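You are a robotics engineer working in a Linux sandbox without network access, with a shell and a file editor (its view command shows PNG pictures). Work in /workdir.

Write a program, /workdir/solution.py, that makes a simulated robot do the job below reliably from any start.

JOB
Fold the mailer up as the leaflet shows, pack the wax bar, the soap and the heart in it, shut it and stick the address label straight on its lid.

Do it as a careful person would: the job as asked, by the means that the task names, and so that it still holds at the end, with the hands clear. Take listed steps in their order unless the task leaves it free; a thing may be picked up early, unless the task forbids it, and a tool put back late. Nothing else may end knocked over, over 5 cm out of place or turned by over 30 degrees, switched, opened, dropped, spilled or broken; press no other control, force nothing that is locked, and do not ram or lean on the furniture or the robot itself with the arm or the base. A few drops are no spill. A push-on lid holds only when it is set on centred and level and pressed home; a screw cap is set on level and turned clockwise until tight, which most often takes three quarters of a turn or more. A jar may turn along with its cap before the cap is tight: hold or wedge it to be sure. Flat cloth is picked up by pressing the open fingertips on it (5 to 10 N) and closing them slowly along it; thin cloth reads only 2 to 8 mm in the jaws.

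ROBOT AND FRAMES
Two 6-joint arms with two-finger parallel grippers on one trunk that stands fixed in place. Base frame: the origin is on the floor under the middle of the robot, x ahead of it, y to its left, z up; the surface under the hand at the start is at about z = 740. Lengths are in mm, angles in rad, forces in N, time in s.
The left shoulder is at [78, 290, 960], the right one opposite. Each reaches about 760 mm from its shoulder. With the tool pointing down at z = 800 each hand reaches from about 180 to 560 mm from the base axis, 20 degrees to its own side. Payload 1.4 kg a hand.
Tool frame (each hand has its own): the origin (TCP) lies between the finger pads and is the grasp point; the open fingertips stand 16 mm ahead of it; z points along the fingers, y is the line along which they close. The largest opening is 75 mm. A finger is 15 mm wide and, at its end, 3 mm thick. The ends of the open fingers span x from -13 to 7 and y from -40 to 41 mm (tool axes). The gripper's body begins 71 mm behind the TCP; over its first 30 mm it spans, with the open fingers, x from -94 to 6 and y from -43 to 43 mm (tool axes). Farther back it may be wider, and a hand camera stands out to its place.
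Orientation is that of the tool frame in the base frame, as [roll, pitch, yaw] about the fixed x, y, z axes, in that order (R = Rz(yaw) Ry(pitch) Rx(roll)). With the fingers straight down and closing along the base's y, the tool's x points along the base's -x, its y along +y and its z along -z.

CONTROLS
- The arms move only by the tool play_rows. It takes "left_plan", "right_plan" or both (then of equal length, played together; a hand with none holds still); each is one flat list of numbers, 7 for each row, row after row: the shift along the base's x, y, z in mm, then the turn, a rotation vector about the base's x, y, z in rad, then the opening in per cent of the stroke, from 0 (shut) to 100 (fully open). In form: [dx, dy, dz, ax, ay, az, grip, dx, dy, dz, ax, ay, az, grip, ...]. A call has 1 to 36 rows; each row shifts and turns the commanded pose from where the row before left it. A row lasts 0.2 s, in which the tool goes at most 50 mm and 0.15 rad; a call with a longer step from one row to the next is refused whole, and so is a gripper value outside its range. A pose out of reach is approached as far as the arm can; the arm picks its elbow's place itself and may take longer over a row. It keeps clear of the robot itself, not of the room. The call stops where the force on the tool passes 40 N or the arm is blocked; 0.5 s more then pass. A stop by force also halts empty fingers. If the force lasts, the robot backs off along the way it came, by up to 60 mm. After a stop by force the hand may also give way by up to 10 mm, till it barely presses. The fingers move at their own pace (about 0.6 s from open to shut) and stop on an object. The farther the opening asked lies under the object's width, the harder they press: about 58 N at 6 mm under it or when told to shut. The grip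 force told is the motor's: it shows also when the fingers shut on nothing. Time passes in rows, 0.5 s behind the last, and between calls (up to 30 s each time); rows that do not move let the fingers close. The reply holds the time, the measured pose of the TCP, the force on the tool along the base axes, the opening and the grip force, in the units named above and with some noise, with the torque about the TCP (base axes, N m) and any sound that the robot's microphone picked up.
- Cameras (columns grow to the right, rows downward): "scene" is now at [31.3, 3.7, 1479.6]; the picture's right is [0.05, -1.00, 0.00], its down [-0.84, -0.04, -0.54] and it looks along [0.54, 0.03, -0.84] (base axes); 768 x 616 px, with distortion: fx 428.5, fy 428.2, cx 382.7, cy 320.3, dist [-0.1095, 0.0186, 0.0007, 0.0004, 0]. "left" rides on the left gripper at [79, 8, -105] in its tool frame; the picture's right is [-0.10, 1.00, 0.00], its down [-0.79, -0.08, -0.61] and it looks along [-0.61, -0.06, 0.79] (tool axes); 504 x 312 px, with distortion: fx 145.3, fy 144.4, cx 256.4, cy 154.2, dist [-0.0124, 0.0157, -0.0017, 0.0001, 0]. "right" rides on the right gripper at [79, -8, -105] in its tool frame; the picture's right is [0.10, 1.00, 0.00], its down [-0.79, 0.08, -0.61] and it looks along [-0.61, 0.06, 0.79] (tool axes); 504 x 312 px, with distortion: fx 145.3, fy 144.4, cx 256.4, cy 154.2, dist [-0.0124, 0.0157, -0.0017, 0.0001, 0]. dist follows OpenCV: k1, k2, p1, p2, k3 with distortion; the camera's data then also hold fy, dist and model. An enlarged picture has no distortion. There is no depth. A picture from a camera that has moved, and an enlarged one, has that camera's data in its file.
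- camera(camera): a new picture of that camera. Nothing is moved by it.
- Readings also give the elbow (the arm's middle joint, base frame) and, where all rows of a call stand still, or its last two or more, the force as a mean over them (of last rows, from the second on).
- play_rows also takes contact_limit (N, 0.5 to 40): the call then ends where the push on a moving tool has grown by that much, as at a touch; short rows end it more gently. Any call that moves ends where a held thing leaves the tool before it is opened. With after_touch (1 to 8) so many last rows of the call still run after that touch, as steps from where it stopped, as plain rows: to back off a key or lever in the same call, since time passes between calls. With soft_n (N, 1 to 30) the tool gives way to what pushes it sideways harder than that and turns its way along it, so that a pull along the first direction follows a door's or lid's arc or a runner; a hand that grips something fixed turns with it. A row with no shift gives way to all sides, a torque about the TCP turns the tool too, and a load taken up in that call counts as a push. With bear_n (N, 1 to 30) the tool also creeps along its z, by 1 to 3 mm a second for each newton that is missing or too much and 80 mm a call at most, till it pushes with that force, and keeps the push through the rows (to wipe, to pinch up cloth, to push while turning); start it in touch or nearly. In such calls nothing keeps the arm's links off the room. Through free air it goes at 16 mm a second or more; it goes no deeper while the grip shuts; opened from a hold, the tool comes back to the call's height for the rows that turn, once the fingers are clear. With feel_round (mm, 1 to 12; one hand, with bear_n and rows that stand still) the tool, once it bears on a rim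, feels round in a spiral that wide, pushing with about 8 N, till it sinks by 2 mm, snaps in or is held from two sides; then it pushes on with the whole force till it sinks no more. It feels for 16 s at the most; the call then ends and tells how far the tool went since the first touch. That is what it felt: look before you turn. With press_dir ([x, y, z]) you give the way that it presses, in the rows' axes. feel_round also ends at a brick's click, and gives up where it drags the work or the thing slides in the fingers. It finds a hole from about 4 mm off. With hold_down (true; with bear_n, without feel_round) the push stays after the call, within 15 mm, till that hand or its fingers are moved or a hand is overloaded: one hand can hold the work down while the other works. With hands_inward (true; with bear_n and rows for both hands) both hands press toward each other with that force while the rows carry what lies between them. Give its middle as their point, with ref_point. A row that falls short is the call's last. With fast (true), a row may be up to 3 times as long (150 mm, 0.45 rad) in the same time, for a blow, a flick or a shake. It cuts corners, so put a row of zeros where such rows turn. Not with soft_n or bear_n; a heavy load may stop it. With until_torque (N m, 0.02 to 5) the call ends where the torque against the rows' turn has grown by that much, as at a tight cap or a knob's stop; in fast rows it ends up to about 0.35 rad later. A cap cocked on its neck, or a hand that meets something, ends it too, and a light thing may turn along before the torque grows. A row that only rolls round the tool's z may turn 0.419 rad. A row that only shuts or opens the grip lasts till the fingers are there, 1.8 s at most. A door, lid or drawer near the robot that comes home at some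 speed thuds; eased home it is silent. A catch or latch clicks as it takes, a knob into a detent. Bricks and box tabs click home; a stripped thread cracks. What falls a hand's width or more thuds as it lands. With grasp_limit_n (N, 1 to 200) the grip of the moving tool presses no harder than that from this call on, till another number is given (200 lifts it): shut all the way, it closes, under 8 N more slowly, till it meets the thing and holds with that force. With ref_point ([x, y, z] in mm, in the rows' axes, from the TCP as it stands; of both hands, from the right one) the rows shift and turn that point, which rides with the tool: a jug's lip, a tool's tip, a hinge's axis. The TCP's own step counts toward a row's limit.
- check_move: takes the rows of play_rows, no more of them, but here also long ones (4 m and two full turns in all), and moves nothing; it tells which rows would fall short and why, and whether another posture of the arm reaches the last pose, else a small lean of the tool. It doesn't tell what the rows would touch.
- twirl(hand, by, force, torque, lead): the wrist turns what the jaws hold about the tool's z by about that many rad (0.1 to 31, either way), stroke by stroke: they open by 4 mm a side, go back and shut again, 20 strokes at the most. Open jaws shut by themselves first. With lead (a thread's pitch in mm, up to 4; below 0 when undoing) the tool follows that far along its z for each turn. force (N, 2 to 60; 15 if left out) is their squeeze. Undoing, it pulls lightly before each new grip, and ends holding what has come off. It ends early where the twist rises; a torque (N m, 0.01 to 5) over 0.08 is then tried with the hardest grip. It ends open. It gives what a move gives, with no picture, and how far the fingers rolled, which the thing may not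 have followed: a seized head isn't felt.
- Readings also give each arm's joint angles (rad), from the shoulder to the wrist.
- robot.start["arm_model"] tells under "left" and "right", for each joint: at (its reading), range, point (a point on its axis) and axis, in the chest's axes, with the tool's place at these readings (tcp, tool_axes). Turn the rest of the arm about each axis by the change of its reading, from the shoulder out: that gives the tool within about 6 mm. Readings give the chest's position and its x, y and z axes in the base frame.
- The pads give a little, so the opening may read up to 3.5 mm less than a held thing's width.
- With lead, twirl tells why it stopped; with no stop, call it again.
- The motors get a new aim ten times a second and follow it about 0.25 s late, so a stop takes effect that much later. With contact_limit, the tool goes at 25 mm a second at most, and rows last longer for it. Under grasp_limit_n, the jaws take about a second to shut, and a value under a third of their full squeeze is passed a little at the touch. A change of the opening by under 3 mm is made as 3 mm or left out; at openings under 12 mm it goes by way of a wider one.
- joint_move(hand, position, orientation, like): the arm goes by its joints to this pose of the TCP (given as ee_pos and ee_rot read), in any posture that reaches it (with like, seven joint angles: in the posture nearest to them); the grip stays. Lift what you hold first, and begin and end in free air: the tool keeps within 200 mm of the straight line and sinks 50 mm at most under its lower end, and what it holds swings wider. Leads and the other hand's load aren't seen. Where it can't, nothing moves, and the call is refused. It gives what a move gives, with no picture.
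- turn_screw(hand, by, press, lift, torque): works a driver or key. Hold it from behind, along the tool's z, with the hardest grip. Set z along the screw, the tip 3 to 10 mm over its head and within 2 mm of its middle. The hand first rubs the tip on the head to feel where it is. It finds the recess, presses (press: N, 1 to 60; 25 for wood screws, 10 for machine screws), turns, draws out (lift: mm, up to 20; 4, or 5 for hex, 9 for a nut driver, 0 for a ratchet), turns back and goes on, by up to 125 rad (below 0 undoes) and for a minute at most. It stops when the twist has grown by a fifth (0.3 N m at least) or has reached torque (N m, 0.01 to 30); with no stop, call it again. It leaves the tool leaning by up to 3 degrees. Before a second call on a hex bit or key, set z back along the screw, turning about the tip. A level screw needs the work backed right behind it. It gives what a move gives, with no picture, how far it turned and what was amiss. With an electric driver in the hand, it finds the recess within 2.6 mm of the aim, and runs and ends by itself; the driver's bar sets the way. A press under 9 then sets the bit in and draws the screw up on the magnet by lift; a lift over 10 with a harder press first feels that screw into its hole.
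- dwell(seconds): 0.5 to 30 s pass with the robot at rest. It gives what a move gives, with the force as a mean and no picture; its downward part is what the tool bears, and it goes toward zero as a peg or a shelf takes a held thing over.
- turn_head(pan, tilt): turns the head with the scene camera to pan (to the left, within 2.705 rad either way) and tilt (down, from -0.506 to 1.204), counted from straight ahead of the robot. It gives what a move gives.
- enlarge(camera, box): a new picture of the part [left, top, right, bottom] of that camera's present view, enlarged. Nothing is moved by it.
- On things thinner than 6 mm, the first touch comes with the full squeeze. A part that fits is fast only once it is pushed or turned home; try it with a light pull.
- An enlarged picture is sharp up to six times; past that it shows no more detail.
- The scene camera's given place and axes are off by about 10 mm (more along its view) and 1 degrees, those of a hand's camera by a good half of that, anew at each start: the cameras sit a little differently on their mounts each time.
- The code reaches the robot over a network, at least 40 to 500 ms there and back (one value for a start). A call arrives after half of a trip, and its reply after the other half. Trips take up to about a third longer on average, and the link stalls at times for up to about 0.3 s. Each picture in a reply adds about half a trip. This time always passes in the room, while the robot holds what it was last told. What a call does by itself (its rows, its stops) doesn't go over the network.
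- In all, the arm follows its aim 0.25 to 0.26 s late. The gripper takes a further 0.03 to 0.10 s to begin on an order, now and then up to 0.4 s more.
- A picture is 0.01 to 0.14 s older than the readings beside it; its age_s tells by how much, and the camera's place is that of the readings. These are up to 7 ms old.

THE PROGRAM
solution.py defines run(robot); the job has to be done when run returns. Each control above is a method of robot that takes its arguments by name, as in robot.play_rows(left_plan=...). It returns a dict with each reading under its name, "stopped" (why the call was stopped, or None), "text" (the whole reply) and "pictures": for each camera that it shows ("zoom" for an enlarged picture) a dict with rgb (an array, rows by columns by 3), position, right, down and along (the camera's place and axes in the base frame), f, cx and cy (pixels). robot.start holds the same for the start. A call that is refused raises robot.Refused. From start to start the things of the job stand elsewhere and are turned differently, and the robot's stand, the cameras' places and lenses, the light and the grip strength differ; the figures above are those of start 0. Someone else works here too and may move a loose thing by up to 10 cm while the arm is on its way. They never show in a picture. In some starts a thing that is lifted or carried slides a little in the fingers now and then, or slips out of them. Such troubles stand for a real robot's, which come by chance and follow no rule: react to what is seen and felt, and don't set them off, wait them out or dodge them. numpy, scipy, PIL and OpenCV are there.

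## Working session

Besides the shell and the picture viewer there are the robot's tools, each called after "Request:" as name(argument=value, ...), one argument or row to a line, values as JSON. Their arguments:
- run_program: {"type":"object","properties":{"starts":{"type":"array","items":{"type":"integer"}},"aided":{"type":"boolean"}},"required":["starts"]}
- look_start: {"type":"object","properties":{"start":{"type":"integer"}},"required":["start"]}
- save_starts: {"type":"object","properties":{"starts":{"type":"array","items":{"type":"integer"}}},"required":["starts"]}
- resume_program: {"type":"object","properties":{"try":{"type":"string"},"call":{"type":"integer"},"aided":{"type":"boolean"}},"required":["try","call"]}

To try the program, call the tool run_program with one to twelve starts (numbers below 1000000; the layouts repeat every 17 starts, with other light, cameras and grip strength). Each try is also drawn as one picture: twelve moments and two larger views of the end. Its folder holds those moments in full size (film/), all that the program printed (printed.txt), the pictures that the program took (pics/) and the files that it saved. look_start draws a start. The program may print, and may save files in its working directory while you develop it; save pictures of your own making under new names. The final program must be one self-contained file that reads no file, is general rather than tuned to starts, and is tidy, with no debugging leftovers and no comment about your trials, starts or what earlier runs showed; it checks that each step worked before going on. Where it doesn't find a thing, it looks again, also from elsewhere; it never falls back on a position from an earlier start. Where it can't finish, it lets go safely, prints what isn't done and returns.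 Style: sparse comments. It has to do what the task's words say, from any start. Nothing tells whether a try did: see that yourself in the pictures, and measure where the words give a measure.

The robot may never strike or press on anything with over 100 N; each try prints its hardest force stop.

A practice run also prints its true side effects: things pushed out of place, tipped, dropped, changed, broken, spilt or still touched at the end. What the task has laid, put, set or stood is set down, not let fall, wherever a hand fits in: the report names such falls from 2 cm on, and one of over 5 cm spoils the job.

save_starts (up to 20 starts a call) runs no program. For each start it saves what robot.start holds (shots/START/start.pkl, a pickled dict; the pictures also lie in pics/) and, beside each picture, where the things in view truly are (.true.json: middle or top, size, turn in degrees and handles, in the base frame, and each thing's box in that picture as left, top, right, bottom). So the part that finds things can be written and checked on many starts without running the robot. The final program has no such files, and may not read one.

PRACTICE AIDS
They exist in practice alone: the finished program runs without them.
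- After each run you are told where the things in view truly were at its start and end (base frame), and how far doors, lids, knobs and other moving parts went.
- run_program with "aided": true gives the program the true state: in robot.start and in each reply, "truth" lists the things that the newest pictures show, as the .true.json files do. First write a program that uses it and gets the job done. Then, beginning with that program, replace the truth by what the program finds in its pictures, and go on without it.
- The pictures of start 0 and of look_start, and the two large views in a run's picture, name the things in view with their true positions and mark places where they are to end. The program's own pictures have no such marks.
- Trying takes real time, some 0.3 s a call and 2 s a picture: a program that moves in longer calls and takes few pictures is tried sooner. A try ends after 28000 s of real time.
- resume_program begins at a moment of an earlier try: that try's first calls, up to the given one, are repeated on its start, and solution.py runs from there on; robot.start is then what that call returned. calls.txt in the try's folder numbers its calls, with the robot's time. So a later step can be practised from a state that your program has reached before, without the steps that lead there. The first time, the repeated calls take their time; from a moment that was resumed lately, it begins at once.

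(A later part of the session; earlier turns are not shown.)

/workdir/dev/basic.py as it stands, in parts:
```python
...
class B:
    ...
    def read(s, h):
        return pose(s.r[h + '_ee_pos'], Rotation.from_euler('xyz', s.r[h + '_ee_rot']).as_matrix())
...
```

View /workdir/pics/a.png

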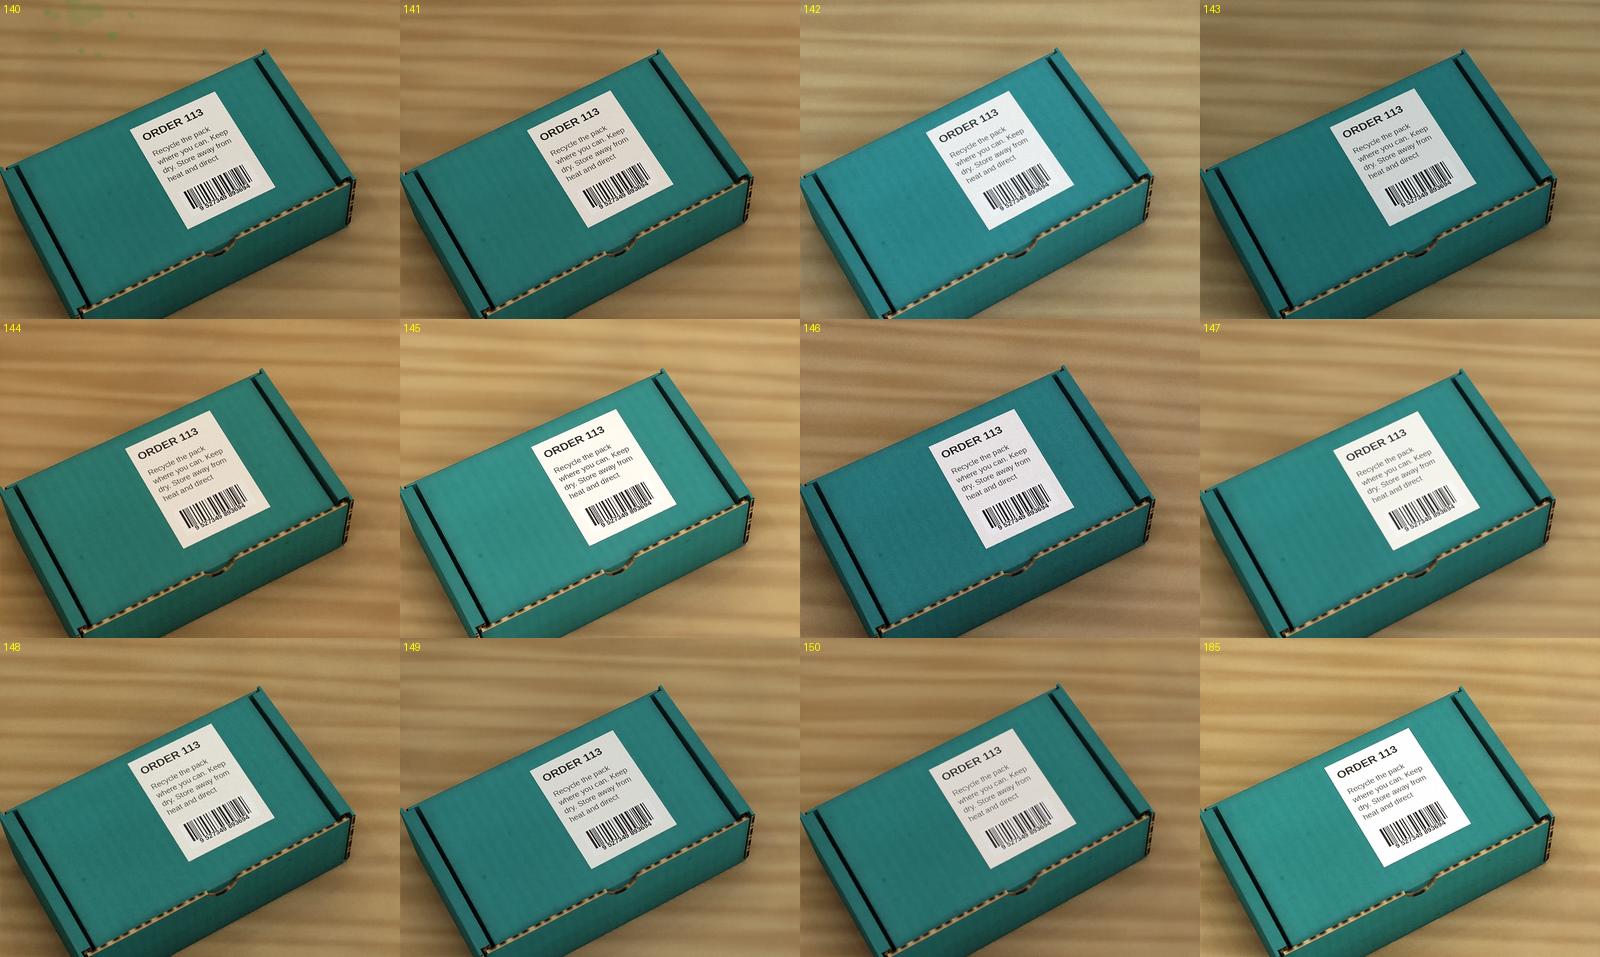

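View /workdir/pics/b.png

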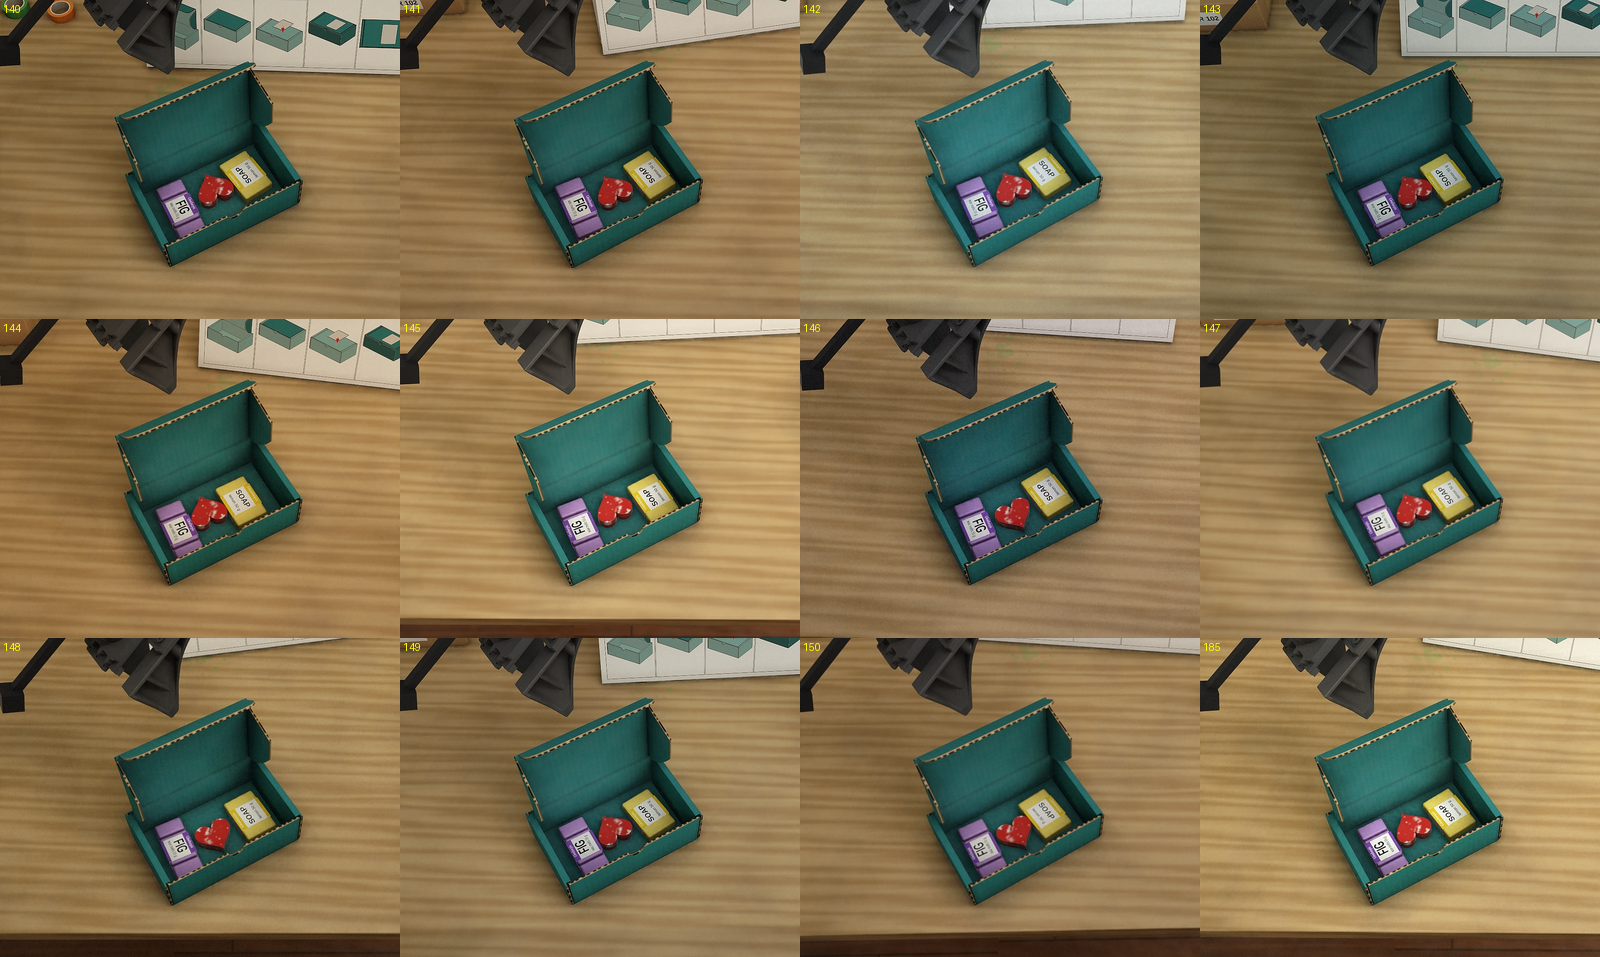

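```bash
cd /workdir && grep -n '#' solution.py | cut -c1-170; echo ---; grep -nE 'open\(|pickle|truth|imwrite|\.save|log\(|keep\(|print\(|^import|^from|sleep' solution.py | cut -c1-170; echo ---; grep -niE 'trial|earlier|start[s ]|run [0-9]|debug' solution.py | cut -c1-170; head -20 solution.py; python3 - <<'E'
import ast,re
s=open('/workdir/solution.py').read(); t=ast.parse(s)
names=[n.name for n in ast.walk(t) if isinstance(n,(ast.FunctionDef,ast.ClassDef))]
names+=[x.id for n in t.body if isinstance(n,ast.Assign) for tg in n.targets for x in ast.walk(tg) if isinstance(x,ast.Name)]
print('unused',[n for n in names if len(re.findall(r'\b'+n+r'\b',s))<2 and not n.startswith('__')])
E
```

```text
18:# ---- Geometry and kinematics ----
115:# ---- Pictures and the flat blank ----
261:# Half of the flat mailer in its own frame: x to its right, y toward the lid, origin in the middle of the floor.
271:# ---- Arms and cameras ----
273:# Hand poses are those of the fingertips' end, 16 mm ahead of the TCP.
483:                # A stop also takes the push from the hand that has no rows.
551:# ---- Models of the mailer and the arms ----
560:        # The crease's frame: x runs out along the flat panel, y along the crease, z up.
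700:# ---- Finding the folded mailer ----
851:# ---- Calibration ----
927:# ---- Sliding the flat blank ----
1048:# ---- Working on the mailer ----
1227:# ---- Walls and ears ----
1461:# ---- Lid ----
1543:    # An upright lid gives way to the push, and a finger that doesn't go with it slides off toward the crease.
1572:# ---- Goods ----
1579:# Where the jaws take each thing: their middle in its frame, the bearing across them, and the width between them.
1702:        # Far out the fingertips may meet the table early.
1750:# Spots by the table's left edge: how far ahead, and how far in from it.
1854:# ---- Label ----
2016:# ---- The job ----
---
8:import itertools
9:import math
10:import re
12:import cv2
13:import numpy as np
14:from scipy import ndimage, optimize, spatial
15:from scipy.spatial.transform import Rotation
859:    contrast = cv2.filter2D(np.log(view.rgb.max(2) + 10.0), -1, edge)
1594:    r, g, b = np.log(np.moveaxis(cv2.GaussianBlur(view.rgb, (3, 3), 0), -1, 0) + 8.0)
1870:    white = np.log(view.sample(whiteness(view, 3), uv, 90) + 15)
1871:    white[view.sample(hidden, uv) > 0.5] = np.log(90)
2236:            print("Trouble:", failure)
2248:        print("The mailer is folded, packed, shut and labelled.")
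2250:        print(f"Stopped, as {failure}. Not done:", ", ".join(name for name, *_ in todo))
---
251:            e = ((view.project(points[ok], start @ nudge(x * scale)) - uv[ok]) * normal[ok]).sum(1)
256:        view.pose = start @ nudge(x * scale)
1141:            vias = start + (end - start) * np.sort(dice.rand(2, 1), 0) + bend * min(i * 0.03, 0.6)
1220:        rig, start = self.rig, self.mailer.place
"""Folds the mailer, packs the wax bar, the soap and the heart, shuts the lid and sticks the label on.

The cameras and arms are first calibrated on the flat blank. A hinged model of the mailer, fitted to the
pictures, then places every move and checks every step. Lengths are in mm, forces in N and, unless they
are joint angles, angles in degrees.
"""

import itertools
import math
import re

import cv2
import numpy as np
from scipy import ndimage, optimize, spatial
from scipy.spatial.transform import Rotation


# ---- Geometry and kinematics ----

L, R = "left", "right"
unused ['run']
```

```bash
cd /workdir && python3 - <<'E'
import re,glob,math
# label offset and skew on the lid, from the true end poses of batch 113
rows={140:(430,50,-61,443,34,-61),141:(429,44,-60,443,29,-60),142:(428,42,-60,442,26,-60),143:(423,44,-60,439,28,-60),144:(419,43,-60,432,29,-61),145:(426,47,-60,440,29,-61),146:(407,50,-60,419,34,-60),147:(420,49,-60,433,31,-60),148:(416,50,-59,434,35,-60),149:(415,43,-61,426,26,-60),150:(418,48,-60,430,32,-60),185:(414,47,-60,428,34,-60)}
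for k,(x,y,a,u,v,b) in rows.items():
    c,s=math.cos(math.radians(a)),math.sin(math.radians(a))
    print(k,k%17,round(c*(u-x)+s*(v-y),1),round(-s*(u-x)+c*(v-y),1),b-a)
E
```

```text
140 4 20.3 3.6 0
141 5 20.0 4.6 0
142 6 20.9 4.1 0
143 7 21.9 5.9 0
144 8 18.6 4.3 -1
145 9 22.6 3.1 -1
146 10 19.9 2.4 0
147 11 22.1 2.3 0
148 12 22.1 7.7 -1
149 13 20.2 1.4 1
150 14 19.9 2.4 0
185 15 18.3 5.6 0
```

Request:
run_program(
  starts=[152,153,154,155,156,31337,204811,455002,618033,777215,860419,999331],
  aided=false,
)

```text
start 152: the program ran to its end; ended at 1371 s after 580 calls; force stops 0; side effects: none; picture: runs/114_start152/film.png
truly, at the start (base frame, mm): mailer middle [440.0, -240.0, 741.0], turned 32.0 degrees; wax bar middle [362.0, 147.0, 748.0], turned -152.0 degrees; mailer inside top [438.0, -236.0, 743.0], turned 32.0 degrees; soap middle [234.0, 158.0, 748.0], turned 97.0 degrees; heart middle [501.0, 98.0, 748.0], turned -107.0 degrees; address label middle [459.0, -469.0, 815.0], turned -84.0 degrees; mailer left back ear middle [290.0, -227.0, 741.0], turned to 0.0 degrees (shut 90.0, open 0.0); mailer tuck flap middle [301.0, -14.0, 741.0], turned to -0.0 degrees (shut 90.0, open 0.0); mailer left outer wall middle [330.0, -308.0, 741.0], turned to -0.0 degrees (shut 90.0, open 0.0); mailer left wall top middle [300.0, -326.0, 741.0], turned to 0.0 degrees (shut 90.0, open 0.0); mailer left inner wall middle [271.0, -344.0, 741.0], turned to 0.0 degrees (shut 90.0, open 0.0); mailer left lid wing middle [252.0, -144.0, 741.0], turned to 0.0 degrees (shut 90.0, open 0.0); mailer lid middle [346.0, -87.0, 741.0], turned to -0.0 degrees (shut 90.0, open 0.0); mailer back wall middle [393.0, -163.0, 741.0], turned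 to -0.0 degrees (shut 90.0, open 0.0); mailer left front ear middle [384.0, -379.0, 741.0], turned to -0.0 degrees (shut 90.0, open 0.0); mailer right lid wing middle [440.0, -29.0, 741.0], turned to 0.0 degrees (shut 90.0, open 0.0)
truly, at the end (base frame, mm): mailer middle [428.0, 39.0, 741.0], turned -61.0 degrees; wax bar middle [403.0, 88.0, 751.0], turned -156.0 degrees; mailer inside top [431.0, 41.0, 743.0], turned -61.0 degrees; heart middle [422.0, 39.0, 751.0], turned -58.0 degrees; address label middle [441.0, 24.0, 804.0], turned -60.0 degrees; label feeder middle [500.0, -464.0, 777.0], turned -84.0 degrees; mailer left wall top middle [381.0, 122.0, 804.0], turned to 91.1 degrees (shut 90.0, open 0.0); mailer left outer wall middle [379.0, 125.0, 773.0], turned to 89.6 degrees (shut 90.0, open 0.0); mailer left back ear middle [409.0, 138.0, 771.0], turned to 89.5 degrees (shut 90.0, open 0.0); mailer left inner wall middle [383.0, 119.0, 773.0], turned to 88.3 degrees (shut 90.0, open 0.0); mailer left lid wing middle [385.0, 115.0, 779.0], turned to 89.1 degrees (shut 90.0, open 0.0); mailer left front ear middle [352.0, 106.0, 772.0], turned to 89.5 degrees (shut 90.0, open 0.0)
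truly, parts that move: mailer left back ear turns from 90 (shut) to 0 (open) degrees: 0 at the start, -38 to 157.4 on the way, 89.5 at the end; mailer tuck flap turns from 90 (shut) to 0 (open) degrees: -0 at the start, -0.9 to 124.2 on the way, 88.5 at the end; mailer left outer wall turns from 90 (shut) to 0 (open) degrees: -0 at the start, -0 to 90.7 on the way, 89.6 at the end; mailer left wall top turns from 90 (shut) to 0 (open) degrees: 0 at the start, 0 to 98.2 on the way, 91.1 at the end; mailer left inner wall turns from 90 (shut) to 0 (open) degrees: 0 at the start, 0 to 108.3 on the way, 88.3 at the end; mailer left lid wing turns from 90 (shut) to 0 (open) degrees: 0 at the start, 0 to 151.4 on the way, 89.1 at the end; mailer lid turns from 90 (shut) to 0 (open) degrees: -0 at the start, -3.5 to 91.2 on the way, 91.1 at the end; mailer back wall turns from 90 (shut) to 0 (open) degrees: -0 at the start, -0 to 149.5 on the way, 91.2 at the end
The mailer is folded, packed, shut and labelled.

start 153: the program ran to its end; ended at 1303 s after 551 calls; force stops 0; side effects: none; picture: runs/114_start153/film.png
truly, at the start (base frame, mm): mailer middle [479.0, -118.0, 741.0], turned -10.0 degrees; wax bar middle [322.0, 362.0, 748.0], turned 64.0 degrees; mailer inside top [480.0, -114.0, 743.0], turned -10.0 degrees; soap middle [368.0, 249.0, 748.0], turned 149.0 degrees; heart middle [612.0, 395.0, 748.0], turned 148.0 degrees; address label middle [460.0, -385.0, 815.0], turned -90.0 degrees; label feeder middle [501.0, -385.0, 777.0], turned -90.0 degrees; mailer left front ear middle [344.0, -184.0, 741.0], turned to -0.0 degrees (shut 90.0, open 0.0); mailer front wall middle [463.0, -207.0, 741.0], turned to 0.0 degrees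 (shut 90.0, open 0.0); mailer left outer wall middle [351.0, -95.0, 741.0], turned to -0.0 degrees (shut 90.0, open 0.0); mailer left wall top middle [317.0, -89.0, 741.0], turned to 0.0 degrees (shut 90.0, open 0.0); mailer left inner wall middle [283.0, -83.0, 741.0], turned to 0.0 degrees (shut 90.0, open 0.0); mailer right front ear middle [582.0, -227.0, 741.0], turned to -0.0 degrees (shut 90.0, open 0.0)
truly, at the end (base frame, mm): mailer middle [423.0, 46.0, 741.0], turned -60.0 degrees; mailer inside top [427.0, 48.0, 743.0], turned -60.0 degrees; heart middle [435.0, 55.0, 751.0], turned 118.0 degrees; address label middle [441.0, 33.0, 804.0], turned -60.0 degrees; label feeder middle [501.0, -385.0, 777.0], turned -90.0 degrees; mailer left wall top middle [376.0, 128.0, 804.0], turned to 91.0 degrees (shut 90.0, open 0.0); mailer left outer wall middle [374.0, 131.0, 773.0], turned to 89.6 degrees (shut 90.0, open 0.0); mailer left inner wall middle [378.0, 125.0, 773.0], turned to 88.3 degrees (shut 90.0, open 0.0); mailer left lid wing middle [380.0, 122.0, 779.0], turned to 89.1 degrees (shut 90.0, open 0.0); mailer left front ear middle [347.0, 112.0, 772.0], turned to 89.5 degrees (shut 90.0, open 0.0)
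truly, parts that move: mailer left front ear turns from 90 (shut) to 0 (open) degrees: -0 at the start, -3 to 164.2 on the way, 89.5 at the end; mailer front wall turns from 90 (shut) to 0 (open) degrees: 0 at the start, 0 to 136 on the way, 89.2 at the end; mailer left outer wall turns from 90 (shut) to 0 (open) degrees: -0 at the start, -0 to 90.6 on the way, 89.6 at the end; mailer left wall top turns from 90 (shut) to 0 (open) degrees: 0 at the start, 0 to 97.8 on the way, 91 at the end; mailer left inner wall turns from 90 (shut) to 0 (open) degrees: 0 at the start, 0 to 108.5 on the way, 88.3 at the end; mailer right front ear turns from 90 (shut) to 0 (open) degrees: -0 at the start, -3 to 160.2 on the way, 89.5 at the end; mailer back wall turns from 90 (shut) to 0 (open) degrees: -0 at the start, -0 to 151.7 on the way, 91.2 at the end; mailer left back ear turns from 90 (shut) to 0 (open) degrees: 0 at the start, -46.7 to 160.3 on the way, 89.5 at the end
The mailer is folded, packed, shut and labelled.

start 154: the program ran to its end; ended at 1242 s after 585 calls; force stops 0; side effects: none; picture: runs/114_start154/film.png
truly, at the start (base frame, mm): mailer middle [442.0, -37.0, 741.0], turned 147.0 degrees; wax bar middle [554.0, 331.0, 748.0], turned -63.0 degrees; mailer inside top [440.0, -41.0, 743.0], turned 147.0 degrees; soap middle [393.0, 353.0, 748.0], turned 103.0 degrees; heart middle [680.0, 166.0, 748.0], turned -176.0 degrees; address label middle [445.0, -344.0, 815.0], turned -123.0 degrees; mailer right back ear middle [292.0, -45.0, 741.0], turned to 0.0 degrees (shut 90.0, open 0.0); mailer right lid wing middle [251.0, -127.0, 741.0], turned to 0.0 degrees (shut 90.0, open 0.0); mailer back wall middle [393.0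, -113.0, 741.0], turned to -0.0 degrees (shut 90.0, open 0.0); mailer lid middle [344.0, -187.0, 741.0], turned to -0.0 degrees (shut 90.0, open 0.0); mailer right outer wall middle [334.0, 34.0, 741.0], turned to -0.0 degrees (shut 90.0, open 0.0); mailer right inner wall middle [276.0, 72.0, 741.0], turned to -0.0 degrees (shut 90.0, open 0.0); mailer right wall top middle [304.0, 53.0, 741.0], turned to -0.0 degrees (shut 90.0, open 0.0); mailer tuck flap middle [297.0, -259.0, 741.0], turned to -0.0 degrees (shut 90.0, open 0.0); mailer right front ear middle [390.0, 104.0, 741.0], turned to -0.0 degrees (shut 90.0, open 0.0); mailer left lid wing middle [436.0, -248.0, 741.0], turned to 0.0 degrees (shut 90.0, open 0.0)
truly, at the end (base frame, mm): mailer middle [423.0, 49.0, 741.0], turned -60.0 degrees; wax bar middle [402.0, 97.0, 751.0], turned 28.0 degrees; mailer inside top [427.0, 51.0, 743.0], turned -60.0 degrees; heart middle [419.0, 49.0, 751.0], turned -57.0 degrees; address label middle [438.0, 33.0, 804.0], turned -60.0 degrees; label feeder middle [479.0, -367.0, 777.0], turned -123.0 degrees; mailer left wall top middle [375.0, 131.0, 804.0], turned to 90.6 degrees (shut 90.0, open 0.0); mailer left outer wall middle [374.0, 134.0, 773.0], turned to 89.6 degrees (shut 90.0, open 0.0); mailer left back ear middle [403.0, 147.0, 771.0], turned to 89.5 degrees (shut 90.0, open 0.0); mailer left inner wall middle [377.0, 128.0, 773.0], turned to 88.7 degrees (shut 90.0, open 0.0); mailer left lid wing middle [380.0, 124.0, 779.0], turned to 89.1 degrees (shut 90.0, open 0.0); mailer left front ear middle [347.0, 114.0, 772.0], turned to 89.5 degrees (shut 90.0, open 0.0)
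truly, parts that move: mailer right back ear turns from 90 (shut) to 0 (open) degrees: 0 at the start, -20.4 to 157.1 on the way, 89.5 at the end; mailer right lid wing turns from 90 (shut) to 0 (open) degrees: 0 at the start, 0 to 150.7 on the way, 89 at the end; mailer back wall turns from 90 (shut) to 0 (open) degrees: -0 at the start, -0 to 151.3 on the way, 91.1 at the end; mailer lid turns from 90 (shut) to 0 (open) degrees: -0 at the start, -5.1 to 91.2 on the way, 91.2 at the end; mailer right outer wall turns from 90 (shut) to 0 (open) degrees: -0 at the start, -0 to 90.4 on the way, 89.6 at the end; mailer right inner wall turns from 90 (shut) to 0 (open) degrees: -0 at the start, -0 to 103.5 on the way, 87.4 at the end; mailer right wall top turns from 90 (shut) to 0 (open) degrees: -0 at the start, -0 to 99.5 on the way, 91.9 at the end; mailer tuck flap turns from 90 (shut) to 0 (open) degrees: -0 at the start, -0.8 to 121.1 on the way, 88.4 at the end
The mailer is folded, packed, shut and labelled.

start 155: the program ran to its end; ended at 1348 s after 573 calls; force stops 0; side effects: none; picture: runs/114_start155/film.png
truly, at the start (base frame, mm): mailer middle [341.0, -151.0, 741.0], turned -111.0 degrees; wax bar middle [429.0, 287.0, 748.0], turned 74.0 degrees; mailer inside top [344.0, -153.0, 743.0], turned -111.0 degrees; soap middle [629.0, 174.0, 748.0], turned 175.0 degrees; heart middle [536.0, 133.0, 748.0], turned -67.0 degrees; address label middle [305.0, -453.0, 815.0], turned -78.0 degrees; mailer front wall middle [256.0, -119.0, 741.0], turned to 0.0 degrees (shut 90.0, open 0.0); mailer left front ear middle [301.0, -6.0, 741.0], turned to -0.0 degrees (shut 90.0, open 0.0); mailer right front ear middle [214.0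, -232.0, 741.0], turned to -0.0 degrees (shut 90.0, open 0.0); mailer left outer wall middle [387.0, -30.0, 741.0], turned to -0.0 degrees (shut 90.0, open 0.0); mailer right outer wall middle [294.0, -273.0, 741.0], turned to -0.0 degrees (shut 90.0, open 0.0); mailer left wall top middle [400.0, 3.0, 741.0], turned to 0.0 degrees (shut 90.0, open 0.0); mailer back wall middle [425.0, -184.0, 741.0], turned to -0.0 degrees (shut 90.0, open 0.0); mailer right wall top middle [282.0, -305.0, 741.0], turned to 0.0 degrees (shut 90.0, open 0.0); mailer left inner wall middle [412.0, 35.0, 741.0], turned to 0.0 degrees (shut 90.0, open 0.0); mailer left back ear middle [467.0, -70.0, 741.0], turned to 0.0 degrees (shut 90.0, open 0.0)
truly, at the end (base frame, mm): mailer middle [407.0, 45.0, 741.0], turned -60.0 degrees; wax bar middle [383.0, 97.0, 751.0], turned 25.0 degrees; mailer inside top [411.0, 47.0, 743.0], turned -60.0 degrees; soap middle [436.0, 0.0, 751.0], turned -148.0 degrees; heart middle [402.0, 47.0, 751.0], turned -58.0 degrees; address label middle [421.0, 29.0, 804.0], turned -60.0 degrees; label feeder middle [346.0, -445.0, 777.0], turned -78.0 degrees; mailer left wall top middle [359.0, 128.0, 805.0], turned to 90.0 degrees (shut 90.0, open 0.0); mailer left outer wall middle [358.0, 130.0, 773.0], turned to 89.6 degrees (shut 90.0, open 0.0); mailer left back ear middle [387.0, 144.0, 771.0], turned to 89.5 degrees (shut 90.0, open 0.0); mailer left inner wall middle [361.0, 124.0, 774.0], turned to 89.4 degrees (shut 90.0, open 0.0); mailer left lid wing middle [364.0, 121.0, 779.0], turned to 89.9 degrees (shut 90.0, open 0.0); mailer left front ear middle [331.0, 111.0, 772.0], turned to 89.5 degrees (shut 90.0, open 0.0)
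truly, parts that move: mailer front wall turns from 90 (shut) to 0 (open) degrees: 0 at the start, 0 to 131.3 on the way, 89.2 at the end; mailer left front ear turns from 90 (shut) to 0 (open) degrees: -0 at the start, -0 to 170.7 on the way, 89.5 at the end; mailer right front ear turns from 90 (shut) to 0 (open) degrees: -0 at the start, -0 to 160.8 on the way, 89.5 at the end; mailer left outer wall turns from 90 (shut) to 0 (open) degrees: -0 at the start, -0 to 90.8 on the way, 89.6 at the end; mailer right outer wall turns from 90 (shut) to 0 (open) degrees: -0 at the start, -0 to 90.5 on the way, 89.6 at the end; mailer left wall top turns from 90 (shut) to 0 (open) degrees: 0 at the start, 0 to 97.8 on the way, 90 at the end; mailer back wall turns from 90 (shut) to 0 (open) degrees: -0 at the start, -0 to 153.2 on the way, 91.1 at the end; mailer right wall top turns from 90 (shut) to 0 (open) degrees: 0 at the start, 0 to 99.4 on the way, 91.3 at the end
The mailer is folded, packed, shut and labelled.

start 156: the program ran to its end; ended at 1426 s after 572 calls; force stops 0; side effects: none; picture: runs/114_start156/film.png
truly, at the start (base frame, mm): mailer middle [431.0, -85.0, 741.0], turned -134.0 degrees; wax bar middle [366.0, 154.0, 748.0], turned -45.0 degrees; mailer inside top [434.0, -88.0, 743.0], turned -134.0 degrees; soap middle [351.0, 308.0, 748.0], turned 121.0 degrees; heart middle [606.0, 190.0, 748.0], turned 165.0 degrees; address label middle [513.0, -461.0, 815.0], turned -53.0 degrees; mailer left front ear middle [452.0, 64.0, 741.0], turned to -0.0 degrees (shut 90.0, open 0.0); mailer front wall middle [367.0, -22.0, 741.0], turned to 0.0 degrees (shut 90.0, open 0.0); label feeder middle [546.0, -436.0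, 777.0], turned -53.0 degrees; mailer right front ear middle [283.0, -109.0, 741.0], turned to -0.0 degrees (shut 90.0, open 0.0); mailer left outer wall middle [522.0, 8.0, 741.0], turned to -0.0 degrees (shut 90.0, open 0.0); mailer right lid wing middle [482.0, -290.0, 741.0], turned to 0.0 degrees (shut 90.0, open 0.0); mailer left wall top middle [547.0, 33.0, 741.0], turned to 0.0 degrees (shut 90.0, open 0.0); mailer left inner wall middle [571.0, 57.0, 741.0], turned to 0.0 degrees (shut 90.0, open 0.0); mailer right inner wall middle [292.0, -227.0, 741.0], turned to 0.0 degrees (shut 90.0, open 0.0); mailer right back ear middle [410.0, -234.0, 741.0], turned to 0.0 degrees (shut 90.0, open 0.0)
truly, at the end (base frame, mm): mailer middle [420.0, 44.0, 741.0], turned -60.0 degrees; wax bar middle [403.0, 91.0, 751.0], turned 27.0 degrees; mailer inside top [423.0, 46.0, 743.0], turned -60.0 degrees; heart middle [409.0, 41.0, 751.0], turned -59.0 degrees; address label middle [432.0, 29.0, 804.0], turned -60.0 degrees; label feeder middle [546.0, -436.0, 777.0], turned -53.0 degrees; mailer left wall top middle [373.0, 127.0, 804.0], turned to 91.0 degrees (shut 90.0, open 0.0); mailer left outer wall middle [371.0, 130.0, 773.0], turned to 89.6 degrees (shut 90.0, open 0.0); mailer left back ear middle [401.0, 142.0, 771.0], turned to 89.5 degrees (shut 90.0, open 0.0); mailer left inner wall middle [375.0, 123.0, 773.0], turned to 88.3 degrees (shut 90.0, open 0.0); mailer left lid wing middle [377.0, 120.0, 779.0], turned to 89.1 degrees (shut 90.0, open 0.0); mailer left front ear middle [344.0, 110.0, 772.0], turned to 89.5 degrees (shut 90.0, open 0.0)
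truly, parts that move: mailer left front ear turns from 90 (shut) to 0 (open) degrees: -0 at the start, -0 to 167.4 on the way, 89.5 at the end; mailer front wall turns from 90 (shut) to 0 (open) degrees: 0 at the start, 0 to 131.8 on the way, 89.2 at the end; mailer right front ear turns from 90 (shut) to 0 (open) degrees: -0 at the start, -0 to 161.3 on the way, 89.5 at the end; mailer left outer wall turns from 90 (shut) to 0 (open) degrees: -0 at the start, -0 to 90.6 on the way, 89.6 at the end; mailer right lid wing turns from 90 (shut) to 0 (open) degrees: 0 at the start, 0 to 149 on the way, 89.1 at the end; mailer left wall top turns from 90 (shut) to 0 (open) degrees: 0 at the start, 0 to 97.7 on the way, 91 at the end; mailer left inner wall turns from 90 (shut) to 0 (open) degrees: 0 at the start, 0 to 103.8 on the way, 88.3 at the end; mailer right inner wall turns from 90 (shut) to 0 (open) degrees: 0 at the start, 0 to 108.6 on the way, 88.9 at the end
The mailer is folded, packed, shut and labelled.

start 31337: the program ran to its end; ended at 1266 s after 584 calls; force stops 0; side effects: none; picture: runs/114_start31337/film.png
truly, at the start (base frame, mm): mailer middle [511.0, -165.0, 741.0], turned -28.0 degrees; wax bar middle [430.0, 254.0, 748.0], turned -119.0 degrees; mailer inside top [512.0, -161.0, 743.0], turned -28.0 degrees; soap middle [452.0, 426.0, 748.0], turned 150.0 degrees; heart middle [585.0, 244.0, 748.0], turned 115.0 degrees; address label middle [503.0, -386.0, 815.0], turned -93.0 degrees; label feeder middle [544.0, -389.0, 777.0], turned -93.0 degrees; mailer left front ear middle [362.0, -187.0, 741.0], turned to -0.0 degrees (shut 90.0, open 0.0); mailer front wall middle [469.0, -245.0, 741.0], turned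 to 0.0 degrees (shut 90.0, open 0.0); mailer right front ear middle [576.0, -300.0, 741.0], turned to -0.0 degrees (shut 90.0, open 0.0)
truly, at the end (base frame, mm): mailer middle [424.0, 43.0, 741.0], turned -60.0 degrees; wax bar middle [405.0, 93.0, 751.0], turned -156.0 degrees; mailer inside top [428.0, 45.0, 743.0], turned -60.0 degrees; heart middle [434.0, 56.0, 751.0], turned 123.0 degrees; address label middle [439.0, 27.0, 804.0], turned -59.0 degrees; label feeder middle [544.0, -389.0, 777.0], turned -93.0 degrees; mailer left wall top middle [377.0, 126.0, 804.0], turned to 91.3 degrees (shut 90.0, open 0.0); mailer left outer wall middle [375.0, 129.0, 773.0], turned to 89.6 degrees (shut 90.0, open 0.0); mailer left back ear middle [405.0, 142.0, 771.0], turned to 89.5 degrees (shut 90.0, open 0.0); mailer left inner wall middle [379.0, 123.0, 773.0], turned to 88.0 degrees (shut 90.0, open 0.0); mailer left lid wing middle [382.0, 119.0, 779.0], turned to 90.1 degrees (shut 90.0, open 0.0); mailer left front ear middle [348.0, 109.0, 772.0], turned to 89.5 degrees (shut 90.0, open 0.0)
truly, parts that move: mailer left front ear turns from 90 (shut) to 0 (open) degrees: -0 at the start, -0.4 to 164.4 on the way, 89.5 at the end; mailer front wall turns from 90 (shut) to 0 (open) degrees: 0 at the start, 0 to 134.3 on the way, 89.2 at the end; mailer right front ear turns from 90 (shut) to 0 (open) degrees: -0 at the start, -0.4 to 161.4 on the way, 89.5 at the end; mailer left outer wall turns from 90 (shut) to 0 (open) degrees: -0 at the start, -0 to 90.6 on the way, 89.6 at the end; mailer left back ear turns from 90 (shut) to 0 (open) degrees: 0 at the start, -39.6 to 159.3 on the way, 89.5 at the end; mailer left lid wing turns from 90 (shut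) to 0 (open) degrees: 0 at the start, 0 to 155.5 on the way, 90.1 at the end; mailer left wall top turns from 90 (shut) to 0 (open) degrees: 0 at the start, 0 to 98.7 on the way, 91.3 at the end; mailer left inner wall turns from 90 (shut) to 0 (open) degrees: 0 at the start, 0 to 107.3 on the way, 88 at the end
The mailer is folded, packed, shut and labelled.

start 204811: the program ran to its end; ended at 1210 s after 560 calls; force stops 1, the hardest at 40 N; side effects: none; picture: runs/114_start204811/film.png
truly, at the start (base frame, mm): mailer middle [423.0, 71.0, 741.0], turned -116.0 degrees; wax bar middle [403.0, 400.0, 748.0], turned 97.0 degrees; mailer inside top [426.0, 70.0, 743.0], turned -116.0 degrees; soap middle [519.0, 449.0, 748.0], turned 68.0 degrees; heart middle [590.0, 315.0, 748.0], turned -78.0 degrees; address label middle [386.0, -350.0, 815.0], turned -126.0 degrees; mailer right front ear middle [290.0, 1.0, 741.0], turned to -0.0 degrees (shut 90.0, open 0.0); mailer right wall top middle [351.0, -77.0, 741.0], turned to 0.0 degrees (shut 90.0, open 0.0); mailer right outer wall middle [367.0, -46.0, 741.0], turned to -0.0 degrees (shut 90.0, open 0.0); mailer right inner wall middle [337.0, -108.0, 741.0], turned to 0.0 degrees (shut 90.0, open 0.0); mailer left front ear middle [395.0, 219.0, 741.0], turned to -0.0 degrees (shut 90.0, open 0.0); mailer front wall middle [341.0, 110.0, 741.0], turned to 0.0 degrees (shut 90.0, open 0.0); mailer left wall top middle [494.0, 220.0, 741.0], turned to 0.0 degrees (shut 90.0, open 0.0); mailer left inner wall middle [509.0, 251.0, 741.0], turned to 0.0 degrees (shut 90.0, open 0.0); mailer right back ear middle [451.0, -76.0, 741.0], turned to 0.0 degrees (shut 90.0,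 open 0.0); mailer left outer wall middle [479.0, 189.0, 741.0], turned to -0.0 degrees (shut 90.0, open 0.0)
truly, at the end (base frame, mm): mailer middle [420.0, 55.0, 741.0], turned -59.0 degrees; mailer inside top [423.0, 57.0, 743.0], turned -59.0 degrees; soap middle [451.0, 13.0, 751.0], turned 36.0 degrees; heart middle [415.0, 49.0, 751.0], turned -58.0 degrees; address label middle [439.0, 42.0, 804.0], turned -59.0 degrees; label feeder middle [420.0, -374.0, 777.0], turned -126.0 degrees; mailer left wall top middle [371.0, 136.0, 805.0], turned to 90.3 degrees (shut 90.0, open 0.0); mailer left outer wall middle [369.0, 139.0, 773.0], turned to 89.6 degrees (shut 90.0, open 0.0); mailer left back ear middle [398.0, 153.0, 771.0], turned to 89.5 degrees (shut 90.0, open 0.0); mailer left inner wall middle [373.0, 133.0, 773.0], turned to 89.0 degrees (shut 90.0, open 0.0); mailer left lid wing middle [375.0, 130.0, 779.0], turned to 89.1 degrees (shut 90.0, open 0.0); mailer left front ear middle [342.0, 119.0, 772.0], turned to 89.5 degrees (shut 90.0, open 0.0)
truly, parts that move: mailer right front ear turns from 90 (shut) to 0 (open) degrees: -0 at the start, -3.5 to 162.6 on the way, 89.5 at the end; mailer right wall top turns from 90 (shut) to 0 (open) degrees: 0 at the start, 0 to 99.6 on the way, 92.1 at the end; mailer right outer wall turns from 90 (shut) to 0 (open) degrees: -0 at the start, -0 to 90.4 on the way, 89.6 at the end; mailer right inner wall turns from 90 (shut) to 0 (open) degrees: 0 at the start, 0 to 105.4 on the way, 87.3 at the end; mailer left front ear turns from 90 (shut) to 0 (open) degrees: -0 at the start, -3.5 to 171 on the way, 89.5 at the end; mailer front wall turns from 90 (shut) to 0 (open) degrees: 0 at the start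, 0 to 136.3 on the way, 89.3 at the end; mailer left wall top turns from 90 (shut) to 0 (open) degrees: 0 at the start, 0 to 97.6 on the way, 90.3 at the end; mailer left inner wall turns from 90 (shut) to 0 (open) degrees: 0 at the start, 0 to 109.8 on the way, 89 at the end
The mailer is folded, packed, shut and labelled.

start 455002: the program ran to its end; ended at 1208 s after 580 calls; force stops 0; side effects: none; picture: runs/114_start455002/film.png
truly, at the start (base frame, mm): mailer middle [510.0, -172.0, 741.0], turned 26.0 degrees; wax bar middle [442.0, 260.0, 748.0], turned -36.0 degrees; mailer inside top [508.0, -168.0, 743.0], turned 26.0 degrees; soap middle [588.0, 295.0, 748.0], turned -150.0 degrees; heart middle [567.0, 209.0, 748.0], turned -13.0 degrees; address label middle [600.0, -397.0, 815.0], turned -56.0 degrees; mailer left back ear middle [362.0, -145.0, 741.0], turned to 0.0 degrees (shut 90.0, open 0.0); mailer left outer wall middle [394.0, -229.0, 741.0], turned to -0.0 degrees (shut 90.0, open 0.0); mailer left wall top middle [362.0, -245.0, 741.0], turned to 0.0 degrees (shut 90.0, open 0.0); mailer left inner wall middle [331.0, -260.0, 741.0], turned to 0.0 degrees (shut 90.0, open 0.0); mailer left lid wing middle [332.0, -59.0, 741.0], turned to 0.0 degrees (shut 90.0, open 0.0); mailer back wall middle [470.0, -91.0, 741.0], turned to -0.0 degrees (shut 90.0, open 0.0); mailer left front ear middle [441.0, -306.0, 741.0], turned to -0.0 degrees (shut 90.0, open 0.0); mailer lid middle [431.0, -11.0, 741.0], turned to -0.0 degrees (shut 90.0, open 0.0); mailer front wall middle [550.0, -253.0, 741.0], turned to 0.0 degrees (shut 90.0, open 0.0); mailer tuck flap middle [394.0, 66.0, 741.0], turned to -0.0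 degrees (shut 90.0, open 0.0)
truly, at the end (base frame, mm): mailer middle [415.0, 47.0, 741.0], turned -60.0 degrees; wax bar middle [393.0, 88.0, 751.0], turned 32.0 degrees; mailer inside top [418.0, 49.0, 743.0], turned -60.0 degrees; soap middle [436.0, 3.0, 751.0], turned -149.0 degrees; heart middle [408.0, 43.0, 751.0], turned -60.0 degrees; address label middle [428.0, 31.0, 804.0], turned -60.0 degrees; mailer left wall top middle [368.0, 130.0, 805.0], turned to 90.3 degrees (shut 90.0, open 0.0); mailer left outer wall middle [366.0, 132.0, 773.0], turned to 89.6 degrees (shut 90.0, open 0.0); mailer left back ear middle [396.0, 145.0, 771.0], turned to 89.5 degrees (shut 90.0, open 0.0); mailer left inner wall middle [370.0, 126.0, 773.0], turned to 89.0 degrees (shut 90.0, open 0.0); mailer left lid wing middle [372.0, 123.0, 779.0], turned to 89.1 degrees (shut 90.0, open 0.0); mailer left front ear middle [339.0, 113.0, 772.0], turned to 89.5 degrees (shut 90.0, open 0.0); label feeder middle [635.0, -374.0, 777.0], turned -56.0 degrees
truly, parts that move: mailer left back ear turns from 90 (shut) to 0 (open) degrees: 0 at the start, -47.4 to 157.9 on the way, 89.5 at the end; mailer left outer wall turns from 90 (shut) to 0 (open) degrees: -0 at the start, -0 to 90.7 on the way, 89.6 at the end; mailer left wall top turns from 90 (shut) to 0 (open) degrees: 0 at the start, 0 to 94.4 on the way, 90.3 at the end; mailer left inner wall turns from 90 (shut) to 0 (open) degrees: 0 at the start, 0 to 105.6 on the way, 89 at the end; mailer left lid wing turns from 90 (shut) to 0 (open) degrees: 0 at the start, 0 to 149.6 on the way, 89.1 at the end; mailer back wall turns from 90 (shut) to 0 (open) degrees: -0 at the start, -0 to 151.9 on the way, 91.1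 at the end; mailer left front ear turns from 90 (shut) to 0 (open) degrees: -0 at the start, -0 to 167.2 on the way, 89.5 at the end; mailer lid turns from 90 (shut) to 0 (open) degrees: -0 at the start, -6.6 to 91.2 on the way, 91.2 at the end
The mailer is folded, packed, shut and labelled.

start 618033: the program ran to its end; ended at 1231 s after 574 calls; force stops 0; side effects: none; picture: runs/114_start618033/film.png
truly, at the start (base frame, mm): mailer middle [478.0, -89.0, 741.0], turned -35.0 degrees; wax bar middle [375.0, 274.0, 748.0], turned 34.0 degrees; mailer inside top [481.0, -86.0, 743.0], turned -35.0 degrees; soap middle [558.0, 378.0, 748.0], turned 45.0 degrees; heart middle [648.0, 253.0, 748.0], turned 164.0 degrees; address label middle [412.0, -371.0, 815.0], turned -126.0 degrees; label feeder middle [446.0, -394.0, 777.0], turned -126.0 degrees; mailer left inner wall middle [316.0, 26.0, 741.0], turned to 0.0 degrees (shut 90.0, open 0.0); mailer left lid wing middle [492.0, 122.0, 741.0], turned to 0.0 degrees (shut 90.0, open 0.0); mailer left back ear middle [431.0, 54.0, 741.0], turned to 0.0 degrees (shut 90.0, open 0.0); mailer left wall top middle [344.0, 6.0, 741.0], turned to -0.0 degrees (shut 90.0, open 0.0); mailer left outer wall middle [372.0, -14.0, 741.0], turned to 0.0 degrees (shut 90.0, open 0.0); mailer lid middle [582.0, 57.0, 741.0], turned to -0.0 degrees (shut 90.0, open 0.0); mailer left front ear middle [328.0, -92.0, 741.0], turned to -0.0 degrees (shut 90.0, open 0.0); mailer back wall middle [531.0, -15.0, 741.0], turned to -0.0 degrees (shut 90.0, open 0.0); mailer front wall middle [426.0, -163.0, 741.0], turned to 0.0 degrees (shut 90.0, open 0.0)
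truly, at the end (base frame, mm): mailer middle [409.0, 48.0, 741.0], turned -60.0 degrees; mailer inside top [413.0, 50.0, 743.0], turned -60.0 degrees; heart middle [425.0, 58.0, 751.0], turned 116.0 degrees; address label middle [423.0, 33.0, 804.0], turned -60.0 degrees; label feeder middle [446.0, -394.0, 777.0], turned -126.0 degrees; mailer left wall top middle [362.0, 131.0, 804.0], turned to 91.0 degrees (shut 90.0, open 0.0); mailer left outer wall middle [360.0, 134.0, 773.0], turned to 89.6 degrees (shut 90.0, open 0.0); mailer left back ear middle [390.0, 147.0, 771.0], turned to 89.5 degrees (shut 90.0, open 0.0); mailer left inner wall middle [364.0, 128.0, 773.0], turned to 88.3 degrees (shut 90.0, open 0.0); mailer left lid wing middle [366.0, 125.0, 779.0], turned to 89.1 degrees (shut 90.0, open 0.0); mailer left front ear middle [333.0, 114.0, 772.0], turned to 89.5 degrees (shut 90.0, open 0.0)
truly, parts that move: mailer left inner wall turns from 90 (shut) to 0 (open) degrees: 0 at the start, 0 to 104.8 on the way, 88.3 at the end; mailer left lid wing turns from 90 (shut) to 0 (open) degrees: 0 at the start, 0 to 150.9 on the way, 89.1 at the end; mailer left back ear turns from 90 (shut) to 0 (open) degrees: 0 at the start, -37.8 to 157 on the way, 89.5 at the end; mailer left wall top turns from 90 (shut) to 0 (open) degrees: -0 at the start, -0 to 98.2 on the way, 91 at the end; mailer left outer wall turns from 90 (shut) to 0 (open) degrees: 0 at the start, 0 to 90.7 on the way, 89.6 at the end; mailer lid turns from 90 (shut) to 0 (open) degrees: -0 at the start, -3.8 to 91.2 on the way, 91.2 at the end; mailer left front ear turns from 90 (shut) to 0 (open) degrees: -0 at the start, -1.1 to 167.3 on the way, 89.5 at the end; mailer back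 wall turns from 90 (shut) to 0 (open) degrees: -0 at the start, -0 to 149.5 on the way, 91.1 at the end
The mailer is folded, packed, shut and labelled.

start 777215: the program ran to its end; ended at 1157 s after 552 calls; force stops 0; side effects: none; picture: runs/114_start777215/film.png
truly, at the start (base frame, mm): mailer middle [396.0, -49.0, 741.0], turned -78.0 degrees; wax bar middle [411.0, 388.0, 748.0], turned -70.0 degrees; mailer inside top [400.0, -48.0, 743.0], turned -78.0 degrees; soap middle [561.0, 380.0, 748.0], turned -51.0 degrees; heart middle [442.0, 232.0, 748.0], turned -10.0 degrees; address label middle [577.0, -362.0, 815.0], turned -81.0 degrees; mailer front wall middle [307.0, -67.0, 741.0], turned to 0.0 degrees (shut 90.0, open 0.0); mailer right front ear middle [334.0, -186.0, 741.0], turned to -0.0 degrees (shut 90.0, open 0.0); mailer left front ear middle [283.0, 51.0, 741.0], turned to -0.0 degrees (shut 90.0, open 0.0); mailer right outer wall middle [423.0, -176.0, 741.0], turned to -0.0 degrees (shut 90.0, open 0.0); mailer right wall top middle [430.0, -210.0, 741.0], turned to 0.0 degrees (shut 90.0, open 0.0); mailer left outer wall middle [368.0, 79.0, 741.0], turned to -0.0 degrees (shut 90.0, open 0.0); mailer right inner wall middle [437.0, -243.0, 741.0], turned to 0.0 degrees (shut 90.0, open 0.0); mailer back wall middle [484.0, -30.0, 741.0], turned to -0.0 degrees (shut 90.0, open 0.0); mailer left wall top middle [361.0, 113.0, 741.0], turned to 0.0 degrees (shut 90.0, open 0.0); mailer right back ear middle [508.0, -148.0, 741.0], turned to 0.0 degrees (shut 90.0, open 0.0)
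truly, at the end (base frame, mm): mailer middle [427.0, 47.0, 741.0], turned -60.0 degrees; mailer inside top [431.0, 49.0, 743.0], turned -60.0 degrees; soap middle [452.0, -6.0, 751.0], turned 31.0 degrees; heart middle [437.0, 55.0, 751.0], turned 118.0 degrees; address label middle [439.0, 30.0, 804.0], turned -60.0 degrees; mailer left wall top middle [380.0, 130.0, 805.0], turned to 89.9 degrees (shut 90.0, open 0.0); mailer left outer wall middle [378.0, 132.0, 773.0], turned to 89.6 degrees (shut 90.0, open 0.0); mailer left back ear middle [408.0, 145.0, 771.0], turned to 89.5 degrees (shut 90.0, open 0.0); mailer left inner wall middle [382.0, 126.0, 774.0], turned to 89.5 degrees (shut 90.0, open 0.0); mailer left lid wing middle [384.0, 123.0, 779.0], turned to 89.4 degrees (shut 90.0, open 0.0); mailer left front ear middle [351.0, 113.0, 772.0], turned to 89.5 degrees (shut 90.0, open 0.0); label feeder middle [617.0, -355.0, 777.0], turned -81.0 degrees
truly, parts that move: mailer front wall turns from 90 (shut) to 0 (open) degrees: 0 at the start, 0 to 127.8 on the way, 89.2 at the end; mailer right front ear turns from 90 (shut) to 0 (open) degrees: -0 at the start, -0 to 161.2 on the way, 89.5 at the end; mailer left front ear turns from 90 (shut) to 0 (open) degrees: -0 at the start, -0 to 166.5 on the way, 89.5 at the end; mailer right outer wall turns from 90 (shut) to 0 (open) degrees: -0 at the start, -0 to 90.4 on the way, 89.6 at the end; mailer right wall top turns from 90 (shut) to 0 (open) degrees: 0 at the start, 0 to 99.5 on the way, 92.6 at the end; mailer left outer wall turns from 90 (shut) to 0 (open) degrees: -0 at the start, -0 to 90.7 on the way, 89.6 at the end; mailer right inner wall turns from 90 (shut) to 0 (open) degrees: 0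 at the start, 0 to 107.8 on the way, 86.8 at the end; mailer back wall turns from 90 (shut) to 0 (open) degrees: -0 at the start, -0 to 151.2 on the way, 91.2 at the end
The mailer is folded, packed, shut and labelled.

start 860419: the program ran to its end; ended at 1222 s after 549 calls; force stops 0; side effects: none; picture: runs/114_start860419/film.png
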